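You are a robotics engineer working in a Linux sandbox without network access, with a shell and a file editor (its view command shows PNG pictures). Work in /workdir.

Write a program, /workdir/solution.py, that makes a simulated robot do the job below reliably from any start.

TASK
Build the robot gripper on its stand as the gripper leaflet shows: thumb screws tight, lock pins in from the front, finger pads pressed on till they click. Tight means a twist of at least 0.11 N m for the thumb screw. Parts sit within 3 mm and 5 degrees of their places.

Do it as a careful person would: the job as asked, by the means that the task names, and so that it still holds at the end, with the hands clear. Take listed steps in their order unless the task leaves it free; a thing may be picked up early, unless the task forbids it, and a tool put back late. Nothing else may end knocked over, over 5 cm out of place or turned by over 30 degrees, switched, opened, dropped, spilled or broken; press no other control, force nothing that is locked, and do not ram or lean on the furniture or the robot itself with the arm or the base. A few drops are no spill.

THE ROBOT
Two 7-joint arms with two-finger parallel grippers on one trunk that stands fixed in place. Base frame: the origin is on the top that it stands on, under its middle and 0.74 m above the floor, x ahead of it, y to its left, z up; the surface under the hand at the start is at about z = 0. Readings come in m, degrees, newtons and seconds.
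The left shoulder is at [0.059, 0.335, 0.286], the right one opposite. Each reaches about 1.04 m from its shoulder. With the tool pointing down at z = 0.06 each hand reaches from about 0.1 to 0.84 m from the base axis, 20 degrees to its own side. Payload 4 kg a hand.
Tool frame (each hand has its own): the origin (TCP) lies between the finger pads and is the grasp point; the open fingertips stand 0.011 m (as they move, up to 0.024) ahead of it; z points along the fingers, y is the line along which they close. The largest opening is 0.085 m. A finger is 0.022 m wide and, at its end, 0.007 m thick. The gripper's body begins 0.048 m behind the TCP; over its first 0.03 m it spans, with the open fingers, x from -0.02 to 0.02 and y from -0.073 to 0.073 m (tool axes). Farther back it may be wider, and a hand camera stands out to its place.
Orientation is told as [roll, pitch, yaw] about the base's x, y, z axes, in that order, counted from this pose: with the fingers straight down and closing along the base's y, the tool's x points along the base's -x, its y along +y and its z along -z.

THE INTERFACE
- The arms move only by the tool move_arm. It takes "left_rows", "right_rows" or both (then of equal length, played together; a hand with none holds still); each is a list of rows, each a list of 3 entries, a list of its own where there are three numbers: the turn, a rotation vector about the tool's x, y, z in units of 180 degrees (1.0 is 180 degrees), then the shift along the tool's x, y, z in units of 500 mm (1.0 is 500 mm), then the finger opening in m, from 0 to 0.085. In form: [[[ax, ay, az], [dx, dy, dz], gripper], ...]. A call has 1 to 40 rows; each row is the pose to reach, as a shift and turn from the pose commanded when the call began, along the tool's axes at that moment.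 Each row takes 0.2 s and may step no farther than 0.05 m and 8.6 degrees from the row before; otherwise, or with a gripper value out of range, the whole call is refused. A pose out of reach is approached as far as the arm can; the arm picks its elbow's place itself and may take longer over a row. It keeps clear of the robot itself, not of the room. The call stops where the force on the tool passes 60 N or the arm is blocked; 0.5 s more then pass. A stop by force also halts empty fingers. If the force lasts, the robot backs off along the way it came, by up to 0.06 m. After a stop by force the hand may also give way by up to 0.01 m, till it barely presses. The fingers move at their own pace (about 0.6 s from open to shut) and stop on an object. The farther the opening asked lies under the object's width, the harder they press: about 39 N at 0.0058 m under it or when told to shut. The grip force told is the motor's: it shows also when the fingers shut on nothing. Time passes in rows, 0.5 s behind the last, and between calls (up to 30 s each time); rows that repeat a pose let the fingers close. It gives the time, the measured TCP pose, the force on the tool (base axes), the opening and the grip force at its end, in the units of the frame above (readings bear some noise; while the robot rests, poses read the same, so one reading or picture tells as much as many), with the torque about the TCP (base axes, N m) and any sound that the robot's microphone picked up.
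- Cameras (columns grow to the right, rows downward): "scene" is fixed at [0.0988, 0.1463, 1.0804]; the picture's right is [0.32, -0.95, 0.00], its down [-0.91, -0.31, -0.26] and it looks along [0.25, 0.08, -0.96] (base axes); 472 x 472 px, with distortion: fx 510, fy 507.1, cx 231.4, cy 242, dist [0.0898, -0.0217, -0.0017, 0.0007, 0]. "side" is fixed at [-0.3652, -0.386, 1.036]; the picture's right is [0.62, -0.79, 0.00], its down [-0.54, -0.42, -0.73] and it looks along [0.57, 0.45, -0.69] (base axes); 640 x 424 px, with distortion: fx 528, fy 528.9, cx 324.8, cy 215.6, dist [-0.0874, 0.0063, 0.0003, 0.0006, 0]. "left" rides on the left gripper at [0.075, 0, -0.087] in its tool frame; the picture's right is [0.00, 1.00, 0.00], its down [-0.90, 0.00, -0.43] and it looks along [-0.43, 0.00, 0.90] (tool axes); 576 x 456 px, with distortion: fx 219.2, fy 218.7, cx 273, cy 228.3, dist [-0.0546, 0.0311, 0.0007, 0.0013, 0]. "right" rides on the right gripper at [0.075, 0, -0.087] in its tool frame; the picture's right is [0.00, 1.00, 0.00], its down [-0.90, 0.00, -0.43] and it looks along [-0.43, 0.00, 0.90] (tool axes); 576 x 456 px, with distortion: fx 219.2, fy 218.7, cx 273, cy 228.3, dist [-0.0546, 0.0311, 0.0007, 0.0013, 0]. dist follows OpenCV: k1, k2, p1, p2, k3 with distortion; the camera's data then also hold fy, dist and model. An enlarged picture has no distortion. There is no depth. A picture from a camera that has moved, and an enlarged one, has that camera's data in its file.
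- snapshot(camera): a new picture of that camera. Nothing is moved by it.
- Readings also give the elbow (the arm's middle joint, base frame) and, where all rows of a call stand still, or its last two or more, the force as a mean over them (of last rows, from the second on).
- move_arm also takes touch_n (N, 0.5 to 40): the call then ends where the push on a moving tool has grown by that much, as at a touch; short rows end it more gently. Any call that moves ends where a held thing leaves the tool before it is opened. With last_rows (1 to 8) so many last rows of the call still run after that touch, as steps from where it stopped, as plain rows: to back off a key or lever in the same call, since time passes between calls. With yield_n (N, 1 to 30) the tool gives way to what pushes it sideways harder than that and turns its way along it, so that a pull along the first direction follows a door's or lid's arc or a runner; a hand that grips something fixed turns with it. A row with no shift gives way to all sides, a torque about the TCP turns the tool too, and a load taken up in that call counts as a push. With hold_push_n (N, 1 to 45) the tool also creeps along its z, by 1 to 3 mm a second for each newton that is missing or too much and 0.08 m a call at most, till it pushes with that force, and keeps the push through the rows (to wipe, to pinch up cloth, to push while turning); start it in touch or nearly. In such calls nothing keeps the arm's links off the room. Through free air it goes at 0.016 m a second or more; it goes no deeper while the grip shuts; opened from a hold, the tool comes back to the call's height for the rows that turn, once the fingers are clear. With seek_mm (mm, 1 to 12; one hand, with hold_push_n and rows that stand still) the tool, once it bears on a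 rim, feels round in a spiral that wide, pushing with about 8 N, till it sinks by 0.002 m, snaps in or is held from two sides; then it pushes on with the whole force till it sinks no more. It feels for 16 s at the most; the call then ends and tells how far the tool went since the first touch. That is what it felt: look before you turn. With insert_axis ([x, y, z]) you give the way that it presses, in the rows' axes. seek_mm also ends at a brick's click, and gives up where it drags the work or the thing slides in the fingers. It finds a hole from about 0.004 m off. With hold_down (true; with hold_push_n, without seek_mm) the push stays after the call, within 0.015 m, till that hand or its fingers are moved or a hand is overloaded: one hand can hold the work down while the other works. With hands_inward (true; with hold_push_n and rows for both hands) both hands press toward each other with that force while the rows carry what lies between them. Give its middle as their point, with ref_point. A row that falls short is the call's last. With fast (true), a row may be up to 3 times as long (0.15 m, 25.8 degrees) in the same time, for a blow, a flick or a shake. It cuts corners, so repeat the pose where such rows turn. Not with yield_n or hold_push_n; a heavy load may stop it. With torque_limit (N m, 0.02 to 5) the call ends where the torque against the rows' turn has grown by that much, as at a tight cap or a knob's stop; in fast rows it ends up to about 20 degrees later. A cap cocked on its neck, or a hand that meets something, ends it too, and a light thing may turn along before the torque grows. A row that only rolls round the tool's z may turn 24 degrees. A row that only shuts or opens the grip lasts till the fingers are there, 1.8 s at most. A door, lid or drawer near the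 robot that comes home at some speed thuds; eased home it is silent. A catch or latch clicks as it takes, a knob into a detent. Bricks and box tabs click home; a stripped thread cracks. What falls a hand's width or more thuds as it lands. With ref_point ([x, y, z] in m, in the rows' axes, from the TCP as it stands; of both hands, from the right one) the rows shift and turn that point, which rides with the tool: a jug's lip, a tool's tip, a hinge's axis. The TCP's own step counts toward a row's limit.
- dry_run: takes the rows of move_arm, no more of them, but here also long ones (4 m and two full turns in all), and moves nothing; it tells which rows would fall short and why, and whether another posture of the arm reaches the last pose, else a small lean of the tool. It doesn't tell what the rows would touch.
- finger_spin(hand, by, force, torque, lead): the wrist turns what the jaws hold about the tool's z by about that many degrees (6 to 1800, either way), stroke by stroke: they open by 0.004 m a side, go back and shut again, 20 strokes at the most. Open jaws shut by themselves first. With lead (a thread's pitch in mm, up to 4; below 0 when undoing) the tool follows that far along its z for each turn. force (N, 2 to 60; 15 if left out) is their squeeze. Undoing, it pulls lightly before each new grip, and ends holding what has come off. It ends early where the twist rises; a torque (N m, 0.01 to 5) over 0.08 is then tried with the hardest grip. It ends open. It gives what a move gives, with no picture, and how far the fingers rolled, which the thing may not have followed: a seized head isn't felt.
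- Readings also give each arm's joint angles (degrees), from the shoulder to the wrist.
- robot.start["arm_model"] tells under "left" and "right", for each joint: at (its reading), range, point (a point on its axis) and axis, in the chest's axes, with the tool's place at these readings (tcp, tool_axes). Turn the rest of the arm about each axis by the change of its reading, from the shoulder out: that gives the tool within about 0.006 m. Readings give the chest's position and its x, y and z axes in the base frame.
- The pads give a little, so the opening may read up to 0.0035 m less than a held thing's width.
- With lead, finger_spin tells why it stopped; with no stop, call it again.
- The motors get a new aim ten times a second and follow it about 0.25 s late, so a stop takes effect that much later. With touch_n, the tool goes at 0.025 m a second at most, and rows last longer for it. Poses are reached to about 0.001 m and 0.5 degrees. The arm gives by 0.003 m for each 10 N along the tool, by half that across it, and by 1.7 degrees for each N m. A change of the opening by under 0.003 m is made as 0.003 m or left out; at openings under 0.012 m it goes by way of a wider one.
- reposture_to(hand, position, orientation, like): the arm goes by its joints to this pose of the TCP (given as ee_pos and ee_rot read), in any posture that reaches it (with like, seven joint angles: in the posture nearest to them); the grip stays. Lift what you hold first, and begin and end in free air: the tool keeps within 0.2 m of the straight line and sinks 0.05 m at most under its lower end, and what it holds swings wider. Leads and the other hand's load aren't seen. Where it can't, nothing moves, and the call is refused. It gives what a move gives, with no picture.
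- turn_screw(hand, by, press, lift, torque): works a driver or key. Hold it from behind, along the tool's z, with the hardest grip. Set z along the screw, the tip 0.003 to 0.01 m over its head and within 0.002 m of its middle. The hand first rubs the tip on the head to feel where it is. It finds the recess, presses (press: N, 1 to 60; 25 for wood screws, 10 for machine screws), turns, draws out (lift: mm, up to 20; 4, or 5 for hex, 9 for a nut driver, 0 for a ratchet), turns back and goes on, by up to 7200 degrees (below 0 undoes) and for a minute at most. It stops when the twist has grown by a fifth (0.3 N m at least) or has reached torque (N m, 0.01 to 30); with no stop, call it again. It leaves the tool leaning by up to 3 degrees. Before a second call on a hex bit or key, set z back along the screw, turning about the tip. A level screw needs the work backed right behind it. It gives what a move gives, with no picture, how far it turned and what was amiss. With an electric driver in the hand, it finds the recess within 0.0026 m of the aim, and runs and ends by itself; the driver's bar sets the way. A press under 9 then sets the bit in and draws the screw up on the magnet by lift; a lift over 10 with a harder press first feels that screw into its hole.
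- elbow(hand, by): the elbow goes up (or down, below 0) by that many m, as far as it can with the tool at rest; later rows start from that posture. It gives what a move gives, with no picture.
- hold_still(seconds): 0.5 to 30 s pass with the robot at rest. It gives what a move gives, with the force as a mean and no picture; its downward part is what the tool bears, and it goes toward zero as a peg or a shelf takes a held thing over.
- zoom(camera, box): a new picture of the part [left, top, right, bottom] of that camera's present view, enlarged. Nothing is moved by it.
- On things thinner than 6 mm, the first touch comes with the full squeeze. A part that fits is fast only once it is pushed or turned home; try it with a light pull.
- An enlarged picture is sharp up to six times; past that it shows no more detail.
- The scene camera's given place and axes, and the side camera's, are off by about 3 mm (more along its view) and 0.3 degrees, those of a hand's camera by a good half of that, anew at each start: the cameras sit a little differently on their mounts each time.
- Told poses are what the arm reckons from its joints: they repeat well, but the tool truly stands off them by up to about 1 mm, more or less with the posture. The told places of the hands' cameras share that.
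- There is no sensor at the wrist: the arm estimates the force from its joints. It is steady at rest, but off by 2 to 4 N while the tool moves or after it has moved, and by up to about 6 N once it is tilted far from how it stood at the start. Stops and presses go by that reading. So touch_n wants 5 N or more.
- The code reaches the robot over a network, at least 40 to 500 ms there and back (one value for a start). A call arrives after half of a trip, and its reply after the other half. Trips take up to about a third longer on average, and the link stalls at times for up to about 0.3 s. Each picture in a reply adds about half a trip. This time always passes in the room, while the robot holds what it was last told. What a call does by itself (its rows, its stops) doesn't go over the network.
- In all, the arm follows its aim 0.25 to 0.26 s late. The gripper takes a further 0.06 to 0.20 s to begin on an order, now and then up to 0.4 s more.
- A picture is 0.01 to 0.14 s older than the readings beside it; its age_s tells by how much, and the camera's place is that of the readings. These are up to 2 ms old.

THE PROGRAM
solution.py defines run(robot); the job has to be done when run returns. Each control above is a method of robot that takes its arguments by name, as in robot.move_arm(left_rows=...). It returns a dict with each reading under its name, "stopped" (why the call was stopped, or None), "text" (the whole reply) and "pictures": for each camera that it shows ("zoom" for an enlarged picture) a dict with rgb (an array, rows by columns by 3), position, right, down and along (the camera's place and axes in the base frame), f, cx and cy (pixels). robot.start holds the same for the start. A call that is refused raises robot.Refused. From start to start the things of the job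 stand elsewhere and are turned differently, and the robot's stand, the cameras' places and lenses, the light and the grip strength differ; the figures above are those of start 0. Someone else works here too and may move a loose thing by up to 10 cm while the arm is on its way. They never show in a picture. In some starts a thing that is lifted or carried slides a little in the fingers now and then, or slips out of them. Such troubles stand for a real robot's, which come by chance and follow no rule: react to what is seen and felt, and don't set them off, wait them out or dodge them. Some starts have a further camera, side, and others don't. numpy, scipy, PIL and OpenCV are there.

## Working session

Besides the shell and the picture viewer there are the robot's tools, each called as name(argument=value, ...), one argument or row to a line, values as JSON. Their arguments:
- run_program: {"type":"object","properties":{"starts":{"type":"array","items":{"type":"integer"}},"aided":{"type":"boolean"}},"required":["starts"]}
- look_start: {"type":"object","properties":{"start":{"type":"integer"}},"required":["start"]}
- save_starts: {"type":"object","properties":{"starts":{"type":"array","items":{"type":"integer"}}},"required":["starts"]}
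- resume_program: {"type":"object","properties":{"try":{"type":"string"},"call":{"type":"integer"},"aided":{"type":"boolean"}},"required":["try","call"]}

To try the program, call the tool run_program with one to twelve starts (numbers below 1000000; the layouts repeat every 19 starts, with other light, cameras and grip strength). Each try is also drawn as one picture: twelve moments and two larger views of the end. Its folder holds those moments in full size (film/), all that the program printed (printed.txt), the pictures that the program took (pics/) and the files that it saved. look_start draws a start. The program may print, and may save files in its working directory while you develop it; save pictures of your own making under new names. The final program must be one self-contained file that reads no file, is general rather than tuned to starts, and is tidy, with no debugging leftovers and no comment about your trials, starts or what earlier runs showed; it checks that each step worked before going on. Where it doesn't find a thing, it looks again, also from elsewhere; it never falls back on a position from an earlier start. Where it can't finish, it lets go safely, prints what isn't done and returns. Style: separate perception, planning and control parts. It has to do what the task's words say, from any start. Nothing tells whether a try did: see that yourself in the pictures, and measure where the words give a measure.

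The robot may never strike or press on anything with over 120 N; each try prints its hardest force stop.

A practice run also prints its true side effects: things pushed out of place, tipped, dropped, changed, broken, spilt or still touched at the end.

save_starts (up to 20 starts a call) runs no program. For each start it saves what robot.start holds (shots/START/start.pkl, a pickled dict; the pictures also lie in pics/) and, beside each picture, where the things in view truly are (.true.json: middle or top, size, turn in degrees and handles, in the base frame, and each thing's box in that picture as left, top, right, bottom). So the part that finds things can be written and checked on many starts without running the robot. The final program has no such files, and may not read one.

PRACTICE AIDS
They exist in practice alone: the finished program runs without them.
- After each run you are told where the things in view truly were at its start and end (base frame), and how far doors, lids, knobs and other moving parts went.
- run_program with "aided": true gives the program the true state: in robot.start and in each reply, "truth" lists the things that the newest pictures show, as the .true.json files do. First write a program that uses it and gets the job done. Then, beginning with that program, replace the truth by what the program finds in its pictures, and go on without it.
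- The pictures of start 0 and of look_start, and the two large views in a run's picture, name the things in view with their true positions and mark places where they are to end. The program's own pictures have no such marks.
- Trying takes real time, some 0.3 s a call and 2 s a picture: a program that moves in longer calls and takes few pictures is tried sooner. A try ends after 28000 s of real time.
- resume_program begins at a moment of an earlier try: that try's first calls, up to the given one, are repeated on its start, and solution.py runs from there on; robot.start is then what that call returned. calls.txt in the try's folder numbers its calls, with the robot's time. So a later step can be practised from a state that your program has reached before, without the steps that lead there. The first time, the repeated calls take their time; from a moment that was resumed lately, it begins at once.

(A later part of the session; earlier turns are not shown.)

```bash
cd /workdir/dev; cat m33_grasp.py m40_arm.py
```

```text
from m32_motion import *
# ---8<---
class Grips:
    """All the ways to hold a kind of part: the tool's poses in the part's frame, widths and costs."""

    SHORTS = np.array([-3, -1.5, 1, 3.5, 6, 9, 13]) * MM
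    ASIDES = np.array([0, 3, -3, 6, -6, 10, -10, 15, -15]) * MM

    def __init__(self, kind):
        rows = [row for pinch in kind.pinches for row in self._round(kind, *pinch)]
        self.tools, self.widths, self.costs = (np.array(column) for column in zip(*rows))

    def _round(self, kind, box, axis, cost):
        corners = block(*box) * MM
        low, high, closing = corners.min(0), corners.max(0), np.eye(3)[axis]
        middle, width = (low + high) / 2, (high - low)[axis]
        face = (np.random.default_rng(0).random((600, 3)) - 0.5) * (high - low) * (1 - closing)
        for lean in (7, *(range(0, 181, 15) if kind.turns % 2 == 0 else (-7, *range(0, 360, 15)))):
            forward = turn(closing, lean) @ (X if axis == 2 else -Z)
            R = np.c_[np.cross(closing, forward), closing, forward]
            across, ahead, skin = face @ R[:, 0], face @ forward, (kind.shape.skin[:, :3] - middle) @ R
            for tip, aside in itertools.product(ahead.max() - self.SHORTS, self.ASIDES):
                touched = (np.abs(across - aside) < 10.5 * MM) & (ahead < tip - 0.5 * MM) & (ahead > tip - 28 * MM)
                if touched.mean() < 0.15:
                    continue
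                span, bite = np.hypot(np.ptp(across[touched]), np.ptp(ahead[touched])), tip - ahead[touched].mean()
                off_centre = np.hypot(across[touched].mean() - aside, min(0, bite - 6 * MM))
                offset = np.array([aside, 0, tip - fingertip(width)])
                if span > 6 * MM and bite > 2.5 * MM and self._has_room(skin - offset, width):
                    total = cost + 0.25 * max(0.0, 13 - span / MM) + 0.15 * off_centre / MM + 0.8 * (1 - touched.mean())
                    yield from ((pose(middle + R @ offset, R @ turn(Z, flip)), width, total) for flip in (0, 180))

    @staticmethod
    def _has_room(skin, width):
        """Whether all of the part that lies behind the fingertips fits between the pads, links and palm."""
        tip = fingertip(width)
        within = skin[(skin[:, 2] < tip) & (np.abs(skin[:, 0]) < np.where(skin[:, 2] < tip - 0.036, 0.022, 0.012))]
        room = np.interp(within[:, 2], [-0.0775, tip - 0.0445, tip - 0.036], [0.004, width / 2 - MM, width / 2 + 0.6 * MM])
        return np.all((np.abs(within[:, 1]) < room) & (within[:, 2] > -0.046))

    def alike(self, n):
        """Which grips are turned as a given one is."""
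        return np.abs(self.tools[:, :3, :3] - self.tools[n, :3, :3]).max((1, 2)) < 1e-6


grips_of = functools.cache(Grips)


class Visit:
    """A hand's call at a part's place: it comes empty and leaves with the part, or the other way round.

    way holds the offsets by which the part leaves that place.
    """

    BACK = 0.06

    def __init__(self, hand, part_pose, grip, width, opening, way):
        self.hand, self.part_pose, self.grip, self.width = hand, part_pose, grip, width
        self.opening, self.way, self.posture = opening, way, None

    @property
    def tool(self):
        return self.part_pose @ self.grip

    def empty_path(self):
        back = self.tool @ pose((0, 0, -self.BACK))
        return [back, cruising(back)]

    def loaded_path(self):
        out = [shifted(self.tool, offset) for offset in self.way]
        return [*out, cruising(out[-1])]

    def path(self, taking):
        poses = [*self.empty_path()[::-1], self.tool, *self.loaded_path()]
        return poses if taking else poses[::-1]


class Site:
    """What it costs to take or leave a part at a pose: by hand, grip and likeness of the pose.

    The costs are low guesses at first, and made true for those grips that come into question.
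    """

    STEEPEST = 62
    MARGINS = (0, 1, 2, 3, 5, 8, 12)

    def __init__(self, kind, T, relief, way, spare, motions=None, seat=None):
        self.grips, self.relief, self.motions, self.seat = grips_of(kind), relief, motions, seat
        self.poses, self.way, self.spare = T @ kind.likenesses, np.array(way), spare
        upward = np.einsum("lj,gjk->glk", self.poses[:, 2, :3], self.grips.tools[:, :3, :3])
        tilt, sight = (np.degrees(np.arccos(np.clip(upward @ v, -1, 1))) for v in (-Z, unit(NOMINAL_MOUNT[:3, 3])))
        cost = np.where(tilt < self.STEEPEST, (tilt / 36) ** 2 + tilt / 45 + np.maximum(0, sight - 55) / 15, np.inf)
        self.cost, self.checked = np.array([cost, cost]), np.isinf(cost).all(1)

    def check(self, chosen):
        """Adds what crowding and the arm's posture cost to some grips; false if they all had it."""
        new = np.setdiff1d(chosen, np.flatnonzero(self.checked))
        self.checked[new] = True
        for width in np.unique(self.grips.widths[new]):
            same = new[self.grips.widths[new] == width]
            rows, likenesses = np.nonzero(np.isfinite(self.cost[:, same]).any(0))
            tools = self.poses[likenesses] @ self.grips.tools[same[rows]]
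            self.cost[:, same[rows], likenesses] += self._crowding(tools, width)
            if self.motions:
                self.cost[:, same[rows], likenesses] += [self.motions.strain(hand, tools) for hand in HANDS]
        return len(new) > 0

    def _crowding(self, tools, width):
        wide, gap = width + self.spare, np.full(len(tools), 0.005)
        checks = ([(wide, True, 0, 0), (wide, False, 0, 0), (width, False, 0, 0)]
                  + [(wide, False, back, 0) for back in (0.012, 0.03, Visit.BACK)]
                  + [(width, False, 0, offset * share) for offset in self.way for share in (0.5, 1)])
        for opening, coarse, back, offset in checks:
            points, margins = hand_points(round(opening / MM), coarse)
            for batch in np.array_split(np.flatnonzero(gap >= 0), len(tools) // 50 + 1):
                gaps = self.relief.gap(carried(tools[batch], points - back * Z) + offset) - margins
                gap[batch] = np.minimum(gap[batch], gaps.min(1, initial=1) + 1e-6)
        return np.where(gap < 0, np.inf, np.interp(gap / MM, (0, 1, 2, 3, 5), (5, 1.8, 0.8, 0.3, 0)))

    def visit(self, h, n, taking):
        """The cheapest visit with a hand and grip, if the arm can follow it; if not, it is struck off."""
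        likeness, width = np.argmin(self.cost[h, n]), self.grips.widths[n]
        visit = Visit(HANDS[h], self.poses[likeness], self.grips.tools[n], width, width + self.spare, self.way)
        route = self.motions.route(visit.hand, visit.path(taking)) if np.isfinite(self.cost[h, n, likeness]) else None
        if route is None:
            self.cost[h, self.grips.alike(n), likeness] = np.inf
            return None
        visit.posture = route[0]
        return visit


class Leg:
    """A part's move in one grip from one site to the next, with the cheapest hand and grip for it."""

    def __init__(self, start, end, costs):
        self.start, self.end, self.costs = start, end, costs
        self.h, self.n = np.unravel_index(np.argmin(costs), costs.shape)
        self.cost = costs[self.h, self.n]

    def check(self):
        """Has the cheapest grips checked at both sites; false if the very cheapest already was."""
        chosen = np.argsort(self.costs.min(0))[:6 + 100 // len(self.start.poses)]
        unchecked = [site for site in (self.start, self.end) if not site.checked[self.n]]
        return any([site.check(chosen) for site in unchecked])


class Transfers:
    """Plans how a part gets to its seat: straight there, or by way of the bench to be gripped anew."""

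    TAKING, LEAVING, DETOUR, HAND_CHANGE = 0.011, 0.005, 8.0, 0.4

    def __init__(self, motions, scene):
        self.motions, self.scene = motions, scene

    def _relief(self, point, part):
        return Relief(self.scene.near(point, 0.25, [part]), point, 0.22, MM, Site.MARGINS)

    def way_out(self, part):
        """How a part gets free: along its axis out of a holder, else upward, else sideways first."""
        kind, others = part.kind, self.scene.near(part.middle, part.kind.shape.radius + 0.05, [part])
        for holder in self.scene.holders(kind):
            if apart(holder.pose, part.pose)[0] < 0.008 and angle(holder.pose[:3, 2], part.pose[:3, 2]) < 15:
                return [holder.pose[:3, 2] * (kind.travel + 0.006)]
        skin = place(part.pose, kind.shape.skin[:, :3])

        def touches(way):
            steps = np.vstack([np.linspace(a, b, 13)[1:] for a, b in itertools.pairwise([0 * Z, *way, way[-1] + 0.06 * Z])])
            points = skin + steps[:, None]
            return sum(shape.filled(place(inverse(T), points), -0.7 * MM).sum() for shape, T in others)

        upward = [0.02 * Z]
        if not touches(upward):
            return upward
        sideways = [[0.003 * Z, 0.003 * Z + turn(Z, yaw) @ X * length]
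                    for length in (0.012, 0.03) for yaw in range(0, 360, 30)]
        return min([upward, *sideways], key=touches)

    def free_spots(self, count):
        """Bare places on the bench, roomy ones near the stand first."""
        middle, half = self.scene.area
        spots = np.mgrid[-1:1:40j, -1:1:56j].reshape(2, -1).T * (half - 0.07) + middle
        room = np.max([r * (self.motions.relief.gap(np.c_[spots, np.full(len(spots), r + MM)]) >= r - 1e-6)
                       for r in (0.045, 0.06, 0.07, 0.085)], 0)
        near_arm = np.min([np.linalg.norm(spots - arm.shoulder[:2], axis=1) for arm in self.motions.arms.values()], 0)
        cost = np.linalg.norm(spots - middle, axis=1) - 8 * room + 3 * np.abs(np.clip(near_arm, 0.36, 0.55) - near_arm)
        cost[room == 0] = np.inf
        for _ in range(count):
            best = np.argmin(cost)
            if np.isfinite(cost[best]):
                yield np.r_[spots[best], 0]
            cost[np.linalg.norm(spots - spots[best], axis=1) < 0.1] = np.inf

    @staticmethod
    @functools.cache
    def _bare_bench(kind):
        """A site on an empty bench for each steady way to lie."""
        bare, sites = Relief([], (0, 0), 0.01, MM, Site.MARGINS), []
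        for up, tips in kind.rests:
            if tips > (6 if kind.turns > 12 else 10):
                sites.append(Site(kind, kind.lying(up), bare, [0.02 * Z], Transfers.TAKING))
                sites[-1].cost += 30 / tips
        return sites

    def _cheapest_legs(self, start, stops, end):
        """The cheapest chain of legs from one site to another by way of any of the stops."""
        costs = {site: site.cost.min(2) for site in (start, *stops, end)}
        legs = {(a, b): Leg(a, b, start.grips.costs + costs[a] + costs[b])
                for a in (start, *stops) for b in (*stops, end) if a is not b}
        chains = {a: [legs[a, end]] for a in (start, *stops)}
        for _ in range(3):
            chains = {a: min([chain, *[[legs[a, b], *chains[b]] for b in stops if b is not a]],
                             key=lambda chain: sum(leg.cost + self.DETOUR for leg in chain))
                      for a, chain in chains.items()}
        return chains[start]

    def _set_down(self, part, leg, onward):
        """A visit that ends a leg on the bench such that the next leg can begin there."""
        for spot in self.free_spots(6):
            relief, options = self._relief(spot, part), []
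            for yaw in range(0, 360, 30):
                T = pose(spot, turn(Z, yaw)) @ leg.end.poses[0]
                site = Site(part.kind, T, relief, [0.02 * Z], self.TAKING, self.motions)
                site.check([leg.n, onward.n])
                options += [(site.cost[leg.h, leg.n].min() + site.cost[h, onward.n].min()
                             + self.HAND_CHANGE * (h != leg.h), site, h)
                            for h in ([onward.h] if onward.end.seat else [0, 1])]
            for cost, site, h in sorted(options, key=lambda option: option[0])[:4]:
                leaving = site.visit(leg.h, leg.n, False) if np.isfinite(cost) else None
                if leaving and site.visit(h, onward.n, True):
                    return leaving
        return None

    def seat_site(self, part, seat):
        kind, goal = part.kind, seat.pose
        return Site(kind, goal @ pose((0, 0, kind.falls)), self._relief(goal[:3, 3], part),
                    [goal[:3, 2] * (kind.travel + 0.006)], self.LEAVING if seat.push else self.TAKING, self.motions, seat)

    def _stops(self, part):
        """Where a part can be left to be gripped anew: in an empty holder, or on the bench."""
        empty = [holder for holder in self.scene.holders(part.kind) if all(
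            np.linalg.norm(other.middle - holder.pose[:3, 3]) > 0.5 * other.kind.shape.radius + 0.02
            for other in self.scene.parts)]
        return [self.seat_site(part, holder) for holder in empty] + self._bare_bench(part.kind)

    def plan(self, part, seat, hand_in_use, shunned=()):
        """The next leg of a part's way to its seat: a visit to take it and one to leave it.

        Also gives the seat or holder that it is left in (None: on the bench).
        shunned are poses of the tool that have failed to take it.
        """
        kind, grips = part.kind, grips_of(part.kind)
        self.motions.furnish(self.scene)
        start = Site(kind, part.pose, self._relief(part.middle, part), self.way_out(part), self.TAKING, self.motions)
        start.cost[HANDS.index(other_hand(hand_in_use))] += self.HAND_CHANGE
        for T in shunned:
            start.cost += 3 * (np.abs(start.poses @ grips.tools[:, None] - T)[..., :3, :].max((2, 3)) < 0.05)
        end, stops = self.seat_site(part, seat), self._stops(part)
        for _ in range(600):
            legs = self._cheapest_legs(start, stops, end)
            first = legs[0]
            if any(np.isinf(leg.cost) for leg in legs):
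                break
            if any([leg.check() for leg in legs]):
                continue
            visits = [site.visit(leg.h, leg.n, site is leg.start)
                      for leg in legs for site in (leg.start, leg.end) if site.motions]
            if not all(visits):
                continue
            leaving = visits[1] if first.end.seat else self._set_down(part, first, legs[1])
            if leaving:
                return visits[0], leaving, first.end.seat
            start.cost[first.h, grips.alike(first.n)] = np.inf
        raise Trouble(f"no way found to move the {kind.name}")
from m33_grasp import *
# ---8<---
# ============================================================================
# Control
# ============================================================================


class Arm:
    """One arm with its gripper and camera, driven by the robot's calls."""

    WIDEST = 0.085

    def __init__(self, robot, hand):
        self.robot, self.hand, self.reading = robot, hand, robot.start
        self.opening, self.mount, self.aim = self.WIDEST, NOMINAL_MOUNT, self.pose
        first = robot.start["pictures"][hand]
        self.size, self.f = np.array(first["rgb"].shape[1::-1]), first["f"]
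        self.centre = np.array([first["cx"], first["cy"]])

    def _read(self, name):
        return np.array(self.reading[f"{self.hand}_{name}"], float)

    @property
    def pose(self):
        spin = Rotation.from_euler("xyz", self._read("ee_rot"), degrees=True).as_matrix()
        return pose(self._read("ee_pos"), spin @ TOOL_DOWN)

    @property
    def posture(self):
        return self._read("joint angles")

    @property
    def width(self):
        return float(self._read("width"))

    @property
    def force(self):
        return self._read("force")

    def _note(self, reading, aim=None):
        """Keeps a reply, and the pose that the next call's rows will count from."""
        self.reading = reading
        distance, degrees = apart(self.pose, self.pose if aim is None else aim)
        self.aim = self.pose if aim is None or reading["stopped"] or distance > 3 * MM or degrees > 2 else aim
        return reading["stopped"]

    def _play(self, poses, **options):
        """One call whose rows are these poses."""
        rows = [[(rotvec(T[:3, :3]) / np.pi).round(7).tolist(), (T[:3, 3] / 0.5).round(7).tolist(), self.opening]
                for T in inverse(self.aim) @ np.array(poses)]
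        reading = self.robot.move_arm(**{f"{self.hand}_rows": rows}, **options)
        return self._note(reading, None if "hold_push_n" in options else poses[-1])

    def move(self, *poses, step=0.04, **options):
        """Goes through poses in straight lines; gives the reason if the arm was stopped."""
        rows = []
        for a, b in itertools.pairwise([self.aim, *poses]):
            distance, degrees = apart(a, b)
            count = int(max(distance / step, degrees / 7)) + 1
            rows += [between(a, b, (n + 1) / count) for n in range(count)]
        for first in range(0, len(rows), 40):
            stopped = self._play(rows[first:first + 40], **options)
            if stopped:
                return stopped
        return None

    def set_opening(self, opening):
        self.opening = float(np.clip(opening, 0, self.WIDEST))
        self._play([self.aim])

    def press(self, force, rows=5, **options):
        """Stands still while the tool creeps forward till it pushes with a force."""
        return self._play([self.aim] * rows, hold_push_n=force, **options)

    def reposture(self, T, posture):
        angles = Rotation.from_matrix(T[:3, :3] @ TOOL_DOWN).as_euler("xyz", degrees=True)
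        try:
            reading = self.robot.reposture_to(hand=self.hand, position=T[:3, 3].tolist(),
                                              orientation=angles.tolist(), like=posture.tolist())
        except self.robot.Refused as refusal:
            raise Trouble(f"the arm can't take that way ({refusal})") from refusal
        if self._note(reading, T):
            raise Trouble(f"the arm was stopped on its way ({reading['stopped']})")

    def spin(self, degrees, **options):
        self._note(self.robot.finger_spin(hand=self.hand, by=degrees, **options))
        return self.reading["text"]

    def picture(self, box):
        return self.robot.zoom(camera=self.hand, box=[int(round(n)) for n in box])["pictures"]["zoom"]

    def view(self, box, held=()):
        """An enlarged part of the camera's picture; held are (shape, pose in the tool's frame) pairs."""
        blockers = [(shape, self.pose @ T) for shape, T in [(hand_shape(self.width), pose()), *held]]
        return View(self.picture(box), self.pose @ self.mount, blockers)

    def box_round(self, points, margin=0.0):
        """The part of the camera's picture that shows points with a margin, in the picture's proportions."""
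        seen = place(inverse(self.pose @ self.mount), points)
        depth = np.maximum(seen[:, 2:], 0.03)
        pixels, extra = self.centre + self.f * seen[:, :2] / depth, self.f * margin / depth
        low, high = (pixels - extra).min(0), (pixels + extra).max(0)
        half = self.size / 2 * np.clip(((high - low) / self.size).max(), 1 / 6, 1)
        middle = np.clip((low + high) / 2, half, self.size - half)
        return np.r_[middle - half, middle + half]

    def calibrate(self):
        """Finds from the open pads how the camera sits on the tool."""
        pads = np.vstack([solid.corners for solid in pad_solids(self.width)])
        for margin in (0.004, 0.008, 0.012):
            picture = self.picture(self.box_round(place(self.pose, pads), margin))
            axes = np.array([picture["right"], picture["down"], picture["along"]]).T
            told = pose(NOMINAL_MOUNT[:3, 3], Rotation.from_matrix(self.pose[:3, :3].T @ axes).as_matrix())
            found = camera_mount(picture, told, self.width)
            self.mount = told if found is None else found
            if found is not None:
                return
```

```bash
cd /workdir/dev; cat m41_hands.py m42_handle.py m50_job.py; cat devrun.py; cat lg ov ed.py build.py; cat ../solution.py
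```

```text
from m40_arm import *
# ---8<---
class Lost(Trouble):
    """A part isn't where it was thought to be."""


class Workshop:
    """Both arms at the bench: getting about, and looking for things."""

    SURVEY = [(0.135, 0.38), (-0.115, 0.38), (-0.115, 0.14), (0.135, 0.14),
              (0.135, -0.1), (-0.115, -0.1), (-0.115, -0.34), (0.135, -0.34)]
    TILES = [(117 + 152 * i, 10 + 120 * j, 277 + 152 * i, 136 + 120 * j) for i in (0, 1) for j in (0, 1)]

    def __init__(self, robot):
        self.arms = {hand: Arm(robot, hand) for hand in HANDS}
        self.motions = Motions(robot.start)
        self.scene = Scene(self.motions.stand)
        self.in_use = HANDS[0]

    @property
    def postures(self):
        return {hand: arm.posture for hand, arm in self.arms.items()}

    def travel(self, arm, posture, T=None, load=NO_LOAD):
        stages = self.motions.transit(arm.hand, arm.posture, posture, arm.width, load)
        for q, through in zip(stages, self.motions.arms[arm.hand].forward(stages)[2]):
            arm.reposture(through if T is None or q is not stages[-1] else T, q)

    def park(self, arm):
        waiting = np.r_[Motions.WAITING[:6], np.clip(arm.posture[6], -150, 150)]
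        if np.abs(waiting - arm.posture).max() > 8:
            self.travel(arm, waiting)

    def bring(self, hand, T, posture, load=NO_LOAD):
        """Takes a hand to a pose, once the other is out of the way."""
        self.park(self.arms[other_hand(hand)])
        self.travel(self.arms[hand], posture, T, load)
        self.in_use = hand
        return self.arms[hand]

    def find_stand(self):
        """Looks for the housing from where the hands are, then from higher up and to both sides."""
        for arm in self.arms.values():
            arm.calibrate()
        for yaw in (0, 25, -50):
            overheads = []
            for arm in self.arms.values():
                if yaw:
                    arm.move(pose(arm.pose[:3, 3] + 0.04 * Z, turn(Z, yaw) @ arm.pose[:3, :3]))
                overheads.append(Overhead([arm.view((x, 20, x + 300, 257)) for x in (0, 276)], 2 * MM))
            self.scene.find_housing(overheads)
            if self.scene.housing is not None:
                return
        raise Trouble("the housing on its stand isn't found")

    def survey(self, yaw=0):
        """Pictures of the whole workplace from above, in groups that share an eye."""
        self.motions.furnish(self.scene)
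        groups = []
        for offset in self.SURVEY:
            station = self.motions.station(HANDS if offset[1] > 0 else HANDS[::-1],
                                           self.scene.housing[:2, 3] + offset, yaw)
            if station:
                arm = self.bring(*station)
                arm.set_opening(Arm.WIDEST)
                groups.append([arm.view(tile) for tile in self.TILES])
        return groups

    def look_round(self, point, radius, count=2, first=0):
        """Overheads of a place from several sides."""
        self.motions.furnish(self.scene)
        toward = heading(point - [0.05, 0, 0])
        rim = point + radius * np.array([X, Y, -X, -Y])
        sights = [turn(Z, toward + first + yaw) @ [np.sin(lean), 0, -np.cos(lean)]
                  for lean in (0.35, 0.15) for yaw in (50, -70, 170, -10, 110, -130)]
        overheads = []
        for sight in sights:
            found = self.motions.viewpoint(self.postures, point, sight, max(0.26, 2.4 * radius))
            if found:
                arm = self.bring(*found)
                arm.set_opening(Arm.WIDEST)
                overheads.append(Overhead([arm.view(arm.box_round(rim, 0.01))], MM))
            if len(overheads) == count:
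                break
        return overheads

    def find_near(self, kind, point, radius, first=0):
        """Looks closely for missing parts of a kind about a point."""
        overheads = self.look_round(np.r_[point[:2], 0.02], radius + kind.shape.radius, 2, first)
        if overheads:
            rounds = 3 if radius < 0.05 else 2
            return self.scene.find_loose(kind, overheads, (point[:2], np.full(2, radius)), rounds, least=0.52)
        return []

    def follow_up(self, kind, doubtful):
        for lead in doubtful[:3]:
            if self.scene.missing(kind) and lead.score > 0.22:
                self.find_near(kind, place(lead.pose, kind.shape.middle), 0.025)

    def take_stock(self, yaw=0):
        """Surveys the bench and looks for all that is still missing."""
        groups = self.survey(yaw)
        self.scene.find_fixtures([Overhead(views, 3 * MM) for views in groups])
        overheads = [Overhead(views, MM) for views in groups]
        self.scene.find_in_holders(overheads)
        doubtful = {kind: self.scene.find_loose(kind, overheads, self.scene.area)
                    for kind in (COVER, PAD, SENSOR, PIN, PINION, CAMERA, FINGER, RACK, SCREW)}
        for kind, leads in doubtful.items():
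            self.follow_up(kind, leads)

    def find_again(self, part):
        """Forgets where a part was and looks for it: there, then all about, then on the whole bench."""
        kind, point = part.kind, part.middle
        self.scene.parts.remove(part)
        self.follow_up(kind, self.find_near(kind, point, 0.12))
        if self.scene.missing(kind):
            self.take_stock(180)
from m41_hands import *
# ---8<---
class Handling:
    """One part's trip in one hand: taking it, carrying it, and laying it down or putting it in."""

    def __init__(self, shop, part, hand):
        self.shop, self.scene, self.part, self.kind = shop, shop.scene, part, part.kind
        self.arm, self.held, self.width = shop.arms[hand], None, None

    def _view(self, T, shape=None, margin=0.004):
        """A picture of a shape (by default the part's) at a pose."""
        carrying = [(self.kind.shape, self.held)] if shape is not None and self.held is not None else []
        corners = place(T, (shape or self.kind.shape).corners)
        return self.arm.view(self.arm.box_round(corners, margin), carrying)

    def take(self, visit):
        arm, part = self.arm, self.part
        self.shop.bring(visit.hand, visit.empty_path()[1], visit.posture)
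        arm.set_opening(visit.opening)
        likeness, planned, views = inverse(part.pose) @ visit.part_pose, part.pose, []

        def look():
            views.append(self._view(part.pose, margin=0.008))
            if not self.scene.remeasure(part, views):
                raise Lost(f"the {self.kind.name} isn't where it was")
            visit.part_pose = part.pose @ likeness

        if views_open(arm, part):
            look()
        arm.move(visit.empty_path()[0])
        look()
        distance, degrees = apart(planned, part.pose)
        if distance > 0.006 or degrees > 12:
            raise Trouble(f"the {self.kind.name} lies otherwise than planned for")
        arm.move(visit.tool @ pose((0, 0, -0.03)))
        if arm.move(visit.tool, step=0.004, touch_n=8):
            raise Trouble(f"the fingers met something on their way to the {self.kind.name}")
        look()
        arm.move(visit.tool)
        arm.set_opening(0)
        self.width = arm.width
        if not -0.004 < self.width - visit.width < 0.002:
            raise Trouble(f"the fingers didn't close on the {self.kind.name} as planned")
        self.held = centred(inverse(arm.pose) @ part.pose @ likeness, visit.grip, visit.width)
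        for offset in visit.way:
            if arm.move(shifted(visit.tool, offset), step=0.006, touch_n=25):
                raise Trouble(f"the {self.kind.name} doesn't come free")
        self.check_hold()
        arm.move(visit.loaded_path()[-1])

    def check_hold(self, others=()):
        """Makes sure that the part is still in the fingers, and measures how it sits there."""
        self.part.pose = self.arm.pose @ self.held
        found = None
        if self.arm.width > self.width - 0.004:
            found = held_pose(self.kind, self.held, [self._view(self.part.pose, margin=0.006)], self.arm.pose, others)
        if found is None:
            self.held = None
            raise Lost(f"the {self.kind.name} has slipped out of the fingers")
        self.held, slid = found
        return slid

    def carry(self, visit):
        load = place(self.held, self.kind.shape.skin[::10, :3])
        self.shop.motions.furnish(self.scene, [self.part])
        self.shop.bring(visit.hand, visit.loaded_path()[-1], visit.posture, load)
        self.check_hold()

    def tool_for(self, T):
        """The pose of the tool that brings the part to a pose."""
        return T @ inverse(self.held)

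    def release(self, visit):
        """Opens the fingers and draws them back; gives pictures of the part as it is left."""
        self.part.pose, self.held = self.arm.pose @ self.held, None
        self.arm.set_opening(visit.opening)
        views = [self._view(self.part.pose)]
        back = self.arm.aim @ pose((0, 0, -Visit.BACK))
        self.arm.move(self.arm.aim @ pose((0, 0, -0.02)), step=0.01)
        self.arm.move(back)
        views.append(self._view(self.part.pose, margin=0.008))
        self.arm.move(cruising(back))
        return views

    def lay_down(self, visit):
        self.carry(visit)
        self.arm.move(shifted(self.tool_for(visit.part_pose), 0.012 * Z))
        self.check_hold()
        self.arm.move(shifted(self.tool_for(visit.part_pose), -0.002 * Z), step=0.0012, touch_n=5)
        if not self.scene.remeasure(self.part, self.release(visit), 4 * MM):
            raise Lost(f"the {self.kind.name} didn't stay where it was laid")

    def line_up(self, visit, seat):
        """Brings the part just before its seat, measuring both; gives the seat's pose."""
        kind, arm, views = self.kind, self.arm, []
        likeness = inverse(seat.pose) @ visit.part_pose @ pose((0, 0, -kind.falls))
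        for distance in (None, kind.travel + 0.006):
            if distance:
                arm.move(self.tool_for(seat.pose @ likeness @ pose((0, 0, distance))))
                self.check_hold(self.scene.near(seat.pose[:3, 3], 0.05, [self.part]))
            views.append(self._view(seat.pose, SEAT_FRAME))
            self.scene.measure_seat(seat, views, [self.part])
        return seat.pose @ likeness

    def short_of(self, goal):
        """How far the part still is from a pose, along the way in."""
        return float(((self.arm.pose @ self.held)[:3, 3] - goal[:3, 3]) @ goal[:3, 2])

    def put_in(self, visit, seat):
        kind, arm = self.kind, self.arm
        self.carry(visit)
        goal = self.line_up(visit, seat)
        arm.move(self.tool_for(goal @ pose((0, 0, kind.travel + 0.002))))
        inward = (arm.pose[:3, :3].T @ -goal[:3, 2]).tolist()
        arm.move(self.tool_for(goal @ pose((0, 0, -0.001))), step=0.0015, touch_n=6)
        note("touch", self.short_of(goal), inverse(goal) @ arm.pose @ self.held)
        if self.short_of(goal) > kind.falls + 0.0015 or seat.push > 12:
            arm.press(max(seat.push, 8), seek_mm=2, insert_axis=inward)
            note("seek", self.short_of(goal), inverse(goal) @ arm.pose @ self.held)
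            self.check_hold(self.scene.near(seat.pose[:3, 3], 0.05, [self.part]))
        views = self.release(visit)
        found = self.scene.measure(kind.shape, self.part.pose, views, (1, 1, 2, 1, 1, 2), [self.part])
        self.part.pose = found.pose
        note("left", found.score, inverse(goal) @ found.pose)


def tighten(shop, screw, seat):
    """Turns a screw that stands in its hole down till it is tight, holding it high to keep off the post."""
    grip = pose((0, 0, 0.0295 + fingertip(0.02)), TOOL_DOWN)
    tools = [seat.pose @ pose(rotation=turn(Z, yaw)) @ grip for yaw in range(0, 360, 30)]
    shop.motions.furnish(shop.scene)
    hand, tool, posture = shop.motions.reach(shop.postures, tools)
    arm, views = shop.bring(hand, cruising(tool), posture), []
    arm.set_opening(0.03)
    offset = inverse(seat.pose) @ tool
    for height in (None, 0.04):
        if height:
            arm.move(shifted(seat.pose @ offset, height * Z))
        views.append(arm.view(arm.box_round(place(seat.pose, SEAT_FRAME.corners))))
        shop.scene.measure_seat(seat, views)
    for _ in range(6):
        view = arm.view(arm.box_round(place(seat.pose, SCREW.shape.corners), 0.012))
        screw.pose = shop.scene.measure(SCREW.shape, screw.pose, [view], (0.3, 0.3, 3, 3, 3, 0.1), [screw]).pose
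        proud = (inverse(seat.pose) @ screw.pose)[2, 3]
        note("proud", proud, inverse(seat.pose) @ screw.pose)
        arm.move(pose((seat.pose @ offset)[:3, 3] + max(proud - 0.003, 0) * Z, arm.aim[:3, :3]), step=0.01)
        if "twist" in arm.spin(720, lead=0.7, torque=0.18):
            break
        screw.pose = screw.pose @ pose((0, 0, -0.002))
    view = arm.view(arm.box_round(place(seat.pose, SCREW.shape.corners), 0.012))
    screw.pose = shop.scene.measure(SCREW.shape, seat.pose, [view], (0.3, 0.3, 3, 1, 1, 0.1), [screw]).pose
    note("tight", inverse(seat.pose) @ screw.pose)
    arm.move(cruising(arm.aim))


SEAT_FRAME = Shape([Solid(block(60, 60, (-10, 30)), "steel")])


def note(*words):
    pass


def views_open(arm, part):
    """Whether the hand's camera has most of a part in sight, past the hand itself."""
    camera = arm.pose @ arm.mount
    seen = place(inverse(camera) @ part.pose, part.kind.shape.middle)
    return abs(seen[0]) < seen[2] and -0.85 * seen[2] < seen[1] < 0.1 * seen[2]


def centred(held, grip, width):
    """A part's pose in the tool's frame once the pads have closed on it and squared it up."""
    pivot = np.array([0, 0, fingertip(width) - 0.006])
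    spin = Rotation.align_vectors([Y], [held[:3, :3] @ grip[:3, 1]])[0].as_matrix()
    T = pose(pivot + spin @ (held[:3, 3] - pivot), spin @ held[:3, :3])
    return shifted(T, -Y * (T @ grip)[1, 3])
from m42_handle import *
# ---8<---
# ============================================================================
# The job
# ============================================================================


class Job:
    """The leaflet's steps, one part after the other."""

    def __init__(self, robot):
        self.shop = Workshop(robot)
        self.scene = self.shop.scene
        self.transfers = Transfers(self.shop.motions, self.scene)
        self.done = []

    def prepare(self):
        self.shop.find_stand()
        self.shop.take_stock()

    def fit_part(self, kind, number):
        seat = self.scene.seat(kind, number)
        for _ in range(4):
            part = min((part for part in self.scene.parts if part.kind is kind and not part.fitted),
                       key=lambda part: np.linalg.norm(part.middle - seat.pose[:3, 3]))
            taking, leaving, stop = self.transfers.plan(part, seat, self.shop.in_use)
            handling = Handling(self.shop, part, taking.hand)
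            handling.take(taking)
            if stop:
                handling.put_in(leaving, stop)
            else:
                handling.lay_down(leaving)
            if stop is seat:
                if kind is SCREW:
                    tighten(self.shop, part, seat)
                part.fitted = True
                return

    def build(self):
        for kind in STEPS:
            for number in range(len(kind.seats)):
                if (kind.name, number) not in self.done:
                    self.fit_part(kind, number)
                    self.done.append((kind.name, number))


def run(robot):
    job = Job(robot)
    job.prepare()
    job.build()
"""dev only: runs the built program with logging, overlays, cached scenes and saved states"""
import os; os.environ['OPENBLAS_NUM_THREADS']='1'
import sys,re,json,pickle,time,io,traceback,importlib.util
sys.path.insert(0,'/workdir/dev')
import build; from harness import *
def load():
    src=build.build(); spec=importlib.util.spec_from_loader('built',None); B=importlib.util.module_from_spec(spec)
    open('built.py','w').write(src); sys.modules['built']=B; exec(compile(src,os.path.abspath('built.py'),'exec'),B.__dict__); return B
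def named(B): return {id(v):k for k,v in B.__dict__.items() if isinstance(v,(B.Kind,B.Shape))}
def save(B,job,robot,path):
    names=named(B)
    class P(pickle.Pickler):
        def persistent_id(s,o):
            if o is robot: return 'robot'
            if isinstance(o,B.Relief) or isinstance(o,B.Site): return 'none'
            if isinstance(o,dict) and 'pictures' in o and o['pictures']: return ('reading',{k:v for k,v in o.items() if k not in('pictures','truth')})
            return names.get(id(o))
    with open(path,'wb') as f: P(f).dump(job)
def restore(B,robot,path):
    class U(pickle.Unpickler):
        def persistent_load(s,p): return p[1] if isinstance(p,tuple) else robot if p=='robot' else None if p=='none' else getattr(B,p)
    return U(open(path,'rb')).load()
def fmt(x):
    if isinstance(x,np.ndarray) and x.shape==(4,4):
        from scipy.spatial.transform import Rotation
        return '<'+' '.join(f'{v*1000:.2f}' for v in x[:3,3])+' | '+' '.join(f'{v:.1f}' for v in Rotation.from_matrix(x[:3,:3]).as_rotvec(degrees=True))+'>'
    if isinstance(x,(float,np.floating)): return f'{x:.4g}'
    return str(x)
def instrument(B,robot,overlays=True):
    import cv2
    B.note=lambda *w: robot.say('  *',*map(fmt,w))
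    init=B.View.__init__
    def vinit(s,picture,*a,**k): init(s,picture,*a,**k); s.n=robot.n; s.rgb=picture['rgb'] if overlays else None
    B.View.__init__=vinit
    os.makedirs('ov',exist_ok=True)
    def overlay(shape,T,views,tag):
        if not overlays: return
        v=views[-1]; im=v.rgb[...,::-1].copy(); eye=B.place(B.inverse(T),v.eye); p,a,w=shape.outline(eye,shape.edges_facing(eye)); P=B.place(T,p); P=P[v.open_to(P)]
        for q in v.project(P)[0]: cv2.circle(im,(int(q[0]*16),int(q[1]*16)),13,(255,0,255),-1,cv2.LINE_AA,4)
        cv2.putText(im,f'{v.n} {tag}',(4,16),0,0.55,(0,255,255),1,cv2.LINE_AA); cv2.imwrite(f'ov/{v.n:04d}_{tag.split()[0]}.jpg',im)
    m=B.Scene.measure
    def measure(s,shape,T,views,*a,**k):
        f=m(s,shape,T,views,*a,**k); name=next((x.name for x in B.STEPS if x.shape is shape),'housing').split()[-1]
        robot.say(f'  . {name} n={len(views)} e={f.edges:.2f} p={f.paint:.2f} s={f.seen:.2f} by',fmt(B.inverse(T)@f.pose)); overlay(shape,f.pose,views,f'{name} {f.score:.2f}'); return f
    B.Scene.measure=measure
    h=B.held_pose
    def held(kind,expected,views,tool,*a,**k):
        r=h(kind,expected,views,tool,*a,**k)
        robot.say('  . held',None if r is None else (fmt(r[0]@B.inverse(expected))+f' {r[1:]}')); overlay(kind.shape,tool@(expected if r is None else r[0]),views,'held'); return r
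    B.held_pose=held
    pl=B.Transfers.plan
    def plan(s,part,*a,**k):
        t=time.process_time(); r=pl(s,part,*a,**k); v,w=r[:2]
        robot.say(f'== plan {part.kind.name} {v.hand} w={v.width*1000:.1f} tilt {B.angle(v.tool[:3,2],-B.Z):.0f}>{B.angle(w.tool[:3,2],-B.Z):.0f} to={'bench' if r[2] is None else 'seat' if r[2].push else 'holder'} grip',fmt(v.grip),f'{time.process_time()-t:.1f}s'); return r
    B.Transfers.plan=plan
def run(robot,cached=True,until=None,overlays=True,resume=None):
    B=load(); start=int(re.search(r'start(\d+)',os.getcwd()).group(1)); t0=time.process_time()
    first=int(re.search(r'state_(\d+)',resume).group(1)) if resume else 0
    robot=Proxy(robot,first); instrument(B,robot,overlays)
    job=restore(B,robot,resume) if resume else B.Job(robot)
    class Enough(BaseException): pass
    fp=B.Job.fit_part
    def fit_part(s,kind,number,*a,**k):
        if until and (kind.name,number)==until: raise Enough
        save(B,s,robot,f'state_{robot.n}.pkl'); robot.say(f'==== {kind.name} {number} (state_{robot.n}) cpu {time.process_time()-t0:.0f}')
        return fp(s,kind,number,*a,**k)
    B.Job.fit_part=fit_part
    def prepare(s):
        if resume: s.shop.motions.furnish(s.scene); return
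        sc=s.scene
        for a in s.shop.arms.values(): a.calibrate()
        sc.housing,sc.leaflet,sc.boards,P=pickle.load(open(f'/workdir/tmp/scene{start%19}.pkl','rb')); sc.parts=[B.Part(B.STEPS[k],T) for k,T in P]
        s.shop.motions.furnish(sc)
    if cached or resume: B.Job.prepare=prepare
    try:
        if hasattr(job,'work'): job.work()
        else: job.prepare(); job.build()
    except Enough: pass
    except Exception: print(traceback.format_exc()[-900:]); robot.say(traceback.format_exc())
    print(f'calls {robot.n} cpu {time.process_time()-t0:.0f}')
#!/bin/bash
# usage: lg run_dir [from-pattern] [to-pattern] : the log without plain moves
f=/workdir/runs/$1/log.txt
awk -v a="${2:-.}" -v b="${3:-ZZZZ}" '$0~a&&!on{on=1;print;next} on&&$0~b{exit} on' $f | grep -Ev '^#[0-9]+ zoom' | if [ -z "$ALL" ]; then grep -E '^(==|  \*|  \. [^h]|  \. ho|  \. held (None|.*True)|Trace|  File|[a-zA-Z])|STOP|hold_|fing|REFUSED|ound|click|thud| g0  >.*n1XX'; else cat; fi | cut -c1-${W:-220}
#!/usr/bin/env python
# usage: ov run first last [cols] [scale] : montage of overlays (or ov run n1,n2,n3)
import sys,glob,cv2,numpy as np,os
run=sys.argv[1]; fs=sorted(glob.glob(f'/workdir/runs/{run}/ov/*.jpg')); num=lambda f:int(os.path.basename(f)[:4])
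if ',' in sys.argv[2]: ns=[int(x) for x in sys.argv[2].split(',') if x]; fs=[f for f in fs if num(f) in ns]; rest=sys.argv[3:]
else: fs=[f for f in fs if int(sys.argv[2])<=num(f)<=int(sys.argv[3])]; rest=sys.argv[4:]
cols=int(rest[0]) if rest else 3; k=float(rest[1]) if len(rest)>1 else 0.75
ims=[cv2.resize(cv2.imread(f),None,fx=k,fy=k,interpolation=cv2.INTER_AREA if k<1 else cv2.INTER_CUBIC) for f in fs]
h=max(i.shape[0] for i in ims);w=max(i.shape[1] for i in ims); cols=min(cols,len(ims))
M=np.zeros((h*((len(ims)+cols-1)//cols),w*cols,3),np.uint8)
for k,i in enumerate(ims): M[k//cols*h:k//cols*h+i.shape[0],k%cols*w:k%cols*w+i.shape[1]]=i
cv2.imwrite('/workdir/tmp/a.png',M)
"""dev only: small edits"""
import glob
def path(f): return glob.glob(f'/workdir/dev/{f}*.py')[0]
def sub(f,a,b,n=1):
    f=path(f); s=open(f).read(); assert s.count(a)>=1,(f,a); assert n==0 or s.count(a)==1,('many',f,a); open(f,'w').write(s.replace(a,b))
def span(f,a,b,new):
    f=path(f); s=open(f).read(); i=s.index(a); j=s.index(b,i+1) if b else len(s); open(f,'w').write(s[:i]+new+s[j:])
import glob,sys
def build():
    out=''
    for f in sorted(glob.glob('/workdir/dev/m[0-9][0-9]_*.py')):
        s=open(f).read()
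        out+=(s.split('# ---8<---\n')[1] if '# ---8<---' in s else s).rstrip('\n')+'\n\n\n'
    return out.rstrip('\n')+'\n'
if __name__=='__main__':
    open(sys.argv[1] if len(sys.argv)>1 else '/workdir/dev/built.py','w').write(build())
import sys; sys.path.insert(0,'/workdir/dev')
import devrun
def run(robot): devrun.run(robot,resume='/workdir/runs/012_start0/state_117.pkl')
```

View /workdir/start0/pics/000_scene.png

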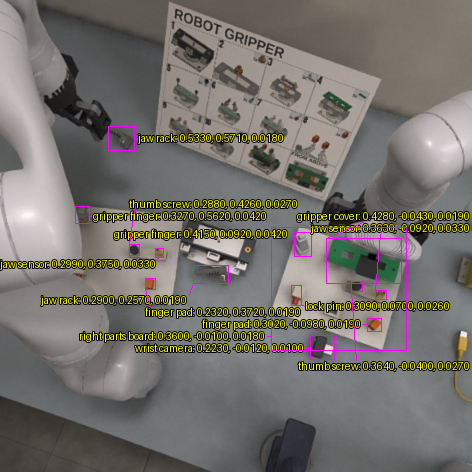

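```bash
cd /workdir; cat dev/harness.py; ls tmp | head -80; ls runs/013_start0 | head -30; ls pics | head
```

```text
"""dev only: a proxy round the robot that logs calls and keeps pictures"""
import re,pickle,time,os,numpy as np
np.set_printoptions(precision=4,suppress=True,linewidth=200)
class Proxy:
    def __init__(s,robot,first=0):
        s._r=robot; s.start=robot.start; s.Refused=robot.Refused; s.n=first; s.logf=open('log.txt','w'); s.last=robot.start
    def say(s,*a): print(*a,file=s.logf,flush=True)
    def __getattr__(s,name):
        f=getattr(s._r,name)
        def call(**k):
            s.n+=1
            try: r=f(**k)
            except s.Refused as e:
                s.say(f'#{s.n} {name} REFUSED {e}'); raise
            h=k.get('hand') or ('left' if 'left_rows' in k else 'right' if 'right_rows' in k else None)
            if h:
                s.last=r
                o={a:(np.round(b,3).tolist() if isinstance(b,(list,float)) else b) for a,b in k.items() if not a.endswith('_rows') and a not in('hand','position','orientation','like')}
                rows=k.get(h+'_rows')
                d=f"n{len(rows)} d{np.linalg.norm(rows[-1][1])*500:.1f} g{rows[-1][2]*1000:.0f}" if rows else ''
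                t=' '.join(l for l in r['text'].split('\n') if not l.startswith(('left_','right_','time','chest')) and 'joints allow' not in l)
                t=re.sub(r'stopped in (row \d+) \(\w+ hand\):',r'STOP \1',t); t=re.sub(r'; the commanded pose.*?(got|one)','',t).replace('the force on the tool changed by as much as was asked','touch').replace(' tool went since the first touch','').replace('it sank and bears again, or is held from two sides','sank/held')
                J=lambda v:' '.join(f'{x:.1f}' for x in v)
                o=' '.join(f'{a[:5]}={b}' for a,b in o.items() if a!='insert_axis')
                s.say(f"#{s.n} {name[:4]} {h[0]} {d} {o} > {J(np.array(r[h+'_ee_pos'])*1000)} | {J(r[h+'_ee_rot'])} F {J(r[h+'_force'])} w{r[h+'_width']*1000:.1f}",
                      f"q={np.round(r[h+'_joint angles']).astype(int).tolist()}" if name[0]=='r' else '', t[:500])
            else: s.say(f'#{s.n} {name}')
            return r
        return call
a.png
b.png
b1.py
b2.py
c.png
c1.py
c2.py
c3.py
f_camera.png
f_cover.png
f_finger.png
f_pad.png
f_pad2.png
f_pin.png
f_pinion.png
f_rack.png
f_rack2.png
f_screw.png
f_sensor.png
fix0.pkl
fix11.pkl
fix17.pkl
fix4.pkl
h1.py
h2.py
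h3.py
h4.py
housing.pkl
k1.py
k2.py
k3.py
k4.py
m33_old.py
o1.txt
o2.txt
o_camera.txt
o_cover.txt
o_finger.txt
o_pad.txt
o_pad2.txt
o_pin.txt
o_pinion.txt
o_rack.txt
o_rack2.txt
o_screw.txt
o_sensor.txt
p1.py
p2.py
s0.py
s1.py
s2.py
s3.py
s4.py
s4b.py
s5.py
scene0.pkl
scene1.pkl
scene10.pkl
scene11.pkl
scene12.pkl
scene13.pkl
scene14.pkl
scene15.pkl
scene16.pkl
scene17.pkl
scene18.pkl
scene2.pkl
scene3.pkl
scene4.pkl
scene5.pkl
scene6.pkl
scene7.pkl
scene8.pkl
scene9.pkl
t.py
built.py
calls.txt
film
film.png
log.txt
ov
pics
printed.txt
solution.py
state_117.pkl
state_160.pkl
state_203.pkl
state_230.pkl
state_258.pkl
state_287.pkl
```

```bash
cd /workdir; ALL=1 W=260 dev/lg 013_start0 "==== lock pin 0" | head -90
```

```text
==== lock pin 0 (state_258) cpu 14
== plan lock pin left w=12.8 tilt 0>14 to=seat grip <0.00 -20.01 18.00 | -69.3 -69.3 -69.3> 0.9s
#259 repo l   > 284.5 70.5 219.8 | 0.1 0.1 -0.4 F 0.1 -0.7 1.4 w24.0 q=[46, 11, -4, 112, 1, 58, 131] 
#260 move l n1 d0.0 g24  > 284.6 70.7 220.0 | 0.1 0.1 -0.3 F 0.0 -0.6 1.4 w24.0  
  . pin n=1 e=0.81 p=0.92 s=0.50 by <0.68 0.03 -1.32 | -0.0 -0.1 0.0>
  . pin n=1 e=0.82 p=0.93 s=0.50 by <-0.03 -0.04 -0.04 | 0.0 0.1 -0.0>
#262 move l n3 d114.7 g24  > 286.0 80.4 106.2 | -7.2 0.1 -0.5 F 0.7 -1.5 2.0 w24.0  
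  . pin n=2 e=0.84 p=1.00 s=0.50 by <-0.42 -0.25 -0.03 | 0.1 -0.1 -0.1>
  . pin n=2 e=0.84 p=1.00 s=0.50 by <-0.02 -0.24 -0.09 | 0.0 0.0 -0.0>
#264 move l n1 d30.5 g24  > 285.6 76.6 75.0 | -7.2 0.1 -0.4 F 0.1 -0.9 0.6 w24.0  
#265 move l n8 d30.0 g24 touch=8 > 286.4 72.9 45.6 | -7.3 0.0 -0.5 F 0.1 -1.0 1.2 w24.0  
  . pin n=3 e=0.85 p=1.00 s=0.50 by <-0.17 -0.35 -0.11 | 0.3 0.1 -0.1>
  . pin n=3 e=0.85 p=1.00 s=0.50 by <-0.01 -0.23 -0.09 | 0.0 -0.0 -0.0>
#267 move l n1 d0.6 g24  > 286.3 72.6 44.8 | -7.3 0.0 -0.5 F -0.3 -0.1 1.5 w24.0  
#268 move l n1 d0.0 g0  > 286.4 72.6 44.9 | -7.3 0.0 -0.5 F -0.2 -0.3 1.4 w12.7  
#269 move l n6 d33.0 g0 touch=25 > 253.1 73.4 45.4 | -7.3 0.0 -0.5 F -0.6 -1.2 0.2 w12.7  
  . held <-0.82 0.00 3.33 | -0.0 -3.2 0.2> (True,)
#271 move l n5 d174.9 g0  > 253.4 73.9 219.7 | -7.3 0.0 -0.4 F -0.1 1.1 -0.7 w12.7  
#272 repo l   > 293.0 299.7 219.8 | -13.6 -0.1 0.3 F -0.1 -0.6 1.7 w12.7 q=[0, -3, 10, 129, -16, 57, -161] 
  . held <-0.03 0.04 0.04 | -0.0 -0.0 0.0> (False,)
  . finger n=1 e=0.77 p=0.90 s=0.31 by <0.78 -0.39 0.01 | -0.0 0.0 -0.0>
#275 move l n3 d111.8 g0  > 292.0 300.1 108.2 | -14.1 3.1 -0.4 F 0.9 0.5 1.9 w12.7  
  . held <-0.03 0.03 0.04 | -0.0 -0.0 0.0> (False,)
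  . finger n=2 e=0.75 p=1.00 s=0.31 by <-0.06 -0.01 -0.17 | 0.1 -0.0 -0.0>
#278 move l n1 d3.9 g0  > 296.4 299.7 108.1 | -14.1 3.1 -0.4 F -0.9 0.5 0.3 w12.7  
#279 move l n20 d30.0 g0 touch=6 > 302.2 299.6 108.0 | -14.1 3.1 -0.4 F -1.1 1.5 2.0 w12.7  STOP row 9 touch
  * touch 0.02283 <-0.52 0.05 22.83 | -0.0 0.0 0.2>
#280 move l n5 d0.0 g0 hold_=20 seek_=2 > 332.0 300.3 105.0 | -14.0 6.4 -0.9 F -1.9 -0.6 0.0 w12.7  the left: [0.0292, 0.001, -0.0036] STOP row 5 sank/held
  * seek -0.00559 <0.95 3.90 -5.59 | 3.3 -0.3 0.1>
  . held <-0.88 0.01 4.79 | -0.0 -3.4 -0.1> (True,)
#282 move l n1 d0.0 g18  > 332.3 300.4 105.1 | -14.0 6.4 -0.9 F -0.1 -0.4 0.4 w17.5  
#284 move l n2 d20.0 g18  > 334.1 306.0 124.4 | -14.0 6.3 -1.0 F -1.6 -2.0 -1.9 w17.5  
#285 move l n2 d40.0 g18  > 339.6 315.0 163.1 | -14.1 6.5 -0.8 F 0.0 -1.5 -2.3 w17.5  
#287 move l n2 d57.1 g18  > 338.9 315.5 220.6 | -14.1 6.4 -0.8 F -0.5 -0.3 0.5 w17.5  
  . pin n=2 e=0.47 p=1.00 s=0.32 by <0.38 0.92 0.91 | -0.1 0.4 -0.0>
  * left 0.294 <1.38 8.62 -6.41 | -0.1 0.0 -0.0>
==== lock pin 1 (state_287) cpu 18
== plan lock pin left w=12.8 tilt 15>1 to=seat grip <0.00 -20.01 18.00 | -69.3 -69.3 -69.3> 0.8s
#288 repo l   > 181.9 534.3 219.8 | -15.1 0.1 12.8 F 0.6 -1.0 0.5 w17.5 q=[-63, 6, 7, 120, -10, 67, -117] 
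#289 move l n1 d0.0 g24  > 181.9 534.2 219.8 | -15.1 0.1 12.8 F 0.9 -1.1 0.4 w23.5  
  . pin n=1 e=0.79 p=0.94 s=0.54 by <-0.21 0.01 -0.33 | -0.3 0.3 -0.0>
  . pin n=1 e=0.82 p=1.00 s=0.50 by <0.11 -0.09 -0.02 | 0.0 -0.1 -0.0>
#291 move l n3 d116.1 g24  > 184.2 523.5 104.6 | -7.6 0.1 13.2 F 0.1 -1.3 1.8 w23.5  
  . pin n=2 e=0.84 p=0.94 s=0.50 by <0.05 -0.01 -0.15 | -0.3 -0.1 -0.1>
  . pin n=2 e=0.84 p=1.00 s=0.50 by <0.02 -0.05 -0.05 | -0.0 0.0 -0.0>
#293 move l n1 d30.1 g24  > 185.2 520.0 74.5 | -7.6 0.2 13.1 F 0.0 -1.0 -0.1 w23.5  
#294 move l n8 d30.0 g24 touch=8 > 186.4 516.4 45.0 | -7.6 0.1 13.1 F -0.9 0.5 -0.4 w23.5  
  . pin n=3 e=0.82 p=0.94 s=0.50 by <-0.41 0.26 0.07 | -0.7 -0.3 -0.1>
  . pin n=3 e=0.81 p=1.00 s=0.51 by <-0.05 0.23 0.04 | -0.0 0.1 -0.0>
#296 move l n1 d0.6 g24  > 186.5 516.6 44.9 | -7.6 0.1 12.6 F -0.3 0.2 -0.5 w23.5  
#297 move l n1 d0.0 g0  > 186.2 517.4 44.6 | -7.6 0.1 12.6 F 0.0 0.3 -1.2 w12.7  
#298 move l n6 d33.0 g0 touch=25 > 153.6 508.9 45.3 | -7.6 0.1 12.7 F 1.0 -0.5 -0.6 w12.7  
  . held <-0.98 -0.00 3.56 | 0.0 -2.6 0.3> (True,)
#300 move l n5 d174.8 g0  > 153.6 509.1 219.8 | -7.5 0.1 12.6 F -0.6 -0.7 -0.2 w12.7  
#301 reposture_to REFUSED it found no way there; nothing moved
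Traceback (most recent call last):
  File "/workdir/runs/013_start0/built.py", line 1783, in reposture
    reading = self.robot.reposture_to(hand=self.hand, position=T[:3, 3].tolist(),
  File "/workdir/dev/harness.py", line 12, in call
    try: r=f(**k)
           ~^^^^^
Refused: it found no way there; nothing moved

The above exception was the direct cause of the following exception:

Traceback (most recent call last):
  File "/workdir/dev/devrun.py", line 77, in run
    else: job.prepare(); job.build()
                         ~~~~~~~~~^^
  File "/workdir/runs/013_start0/built.py", line 2157, in build
    self.fit_part(kind, number)
    ~~~~~~~~~~~~~^^^^^^^^^^^^^^
  File "/workdir/dev/devrun.py", line 66, in fit_part
    return fp(s,kind,number,*a,**k)
  File "/workdir/runs/013_start0/built.py", line 2144, in fit_part
    handling.put_in(leaving, stop)
    ~~~~~~~~~~~~~~~^^^^^^^^^^^^^^^
  File "/workdir/runs/013_start0/built.py", line 2050, in put_in
    self.carry(visit)
    ~~~~~~~~~~^^^^^^^
  File "/workdir/runs/013_start0/built.py", line 2005, in carry
    self.shop.bring(visit.hand, visit.loaded_path()[-1], visit.posture, load)
    ~~~~~~~~~~~~~~~^^^^^^^^^^^^^^^^^^^^^^^^^^^^^^^^^^^^^^^^^^^^^^^^^^^^^^^^^^
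  File "/workdir/runs/013_start0/built.py", line 1859, in bring
```

```bash
cd /workdir; dev/ov 013_start0 263,266,270,276,281,283 3 0.9
```

```text
(no output)
```

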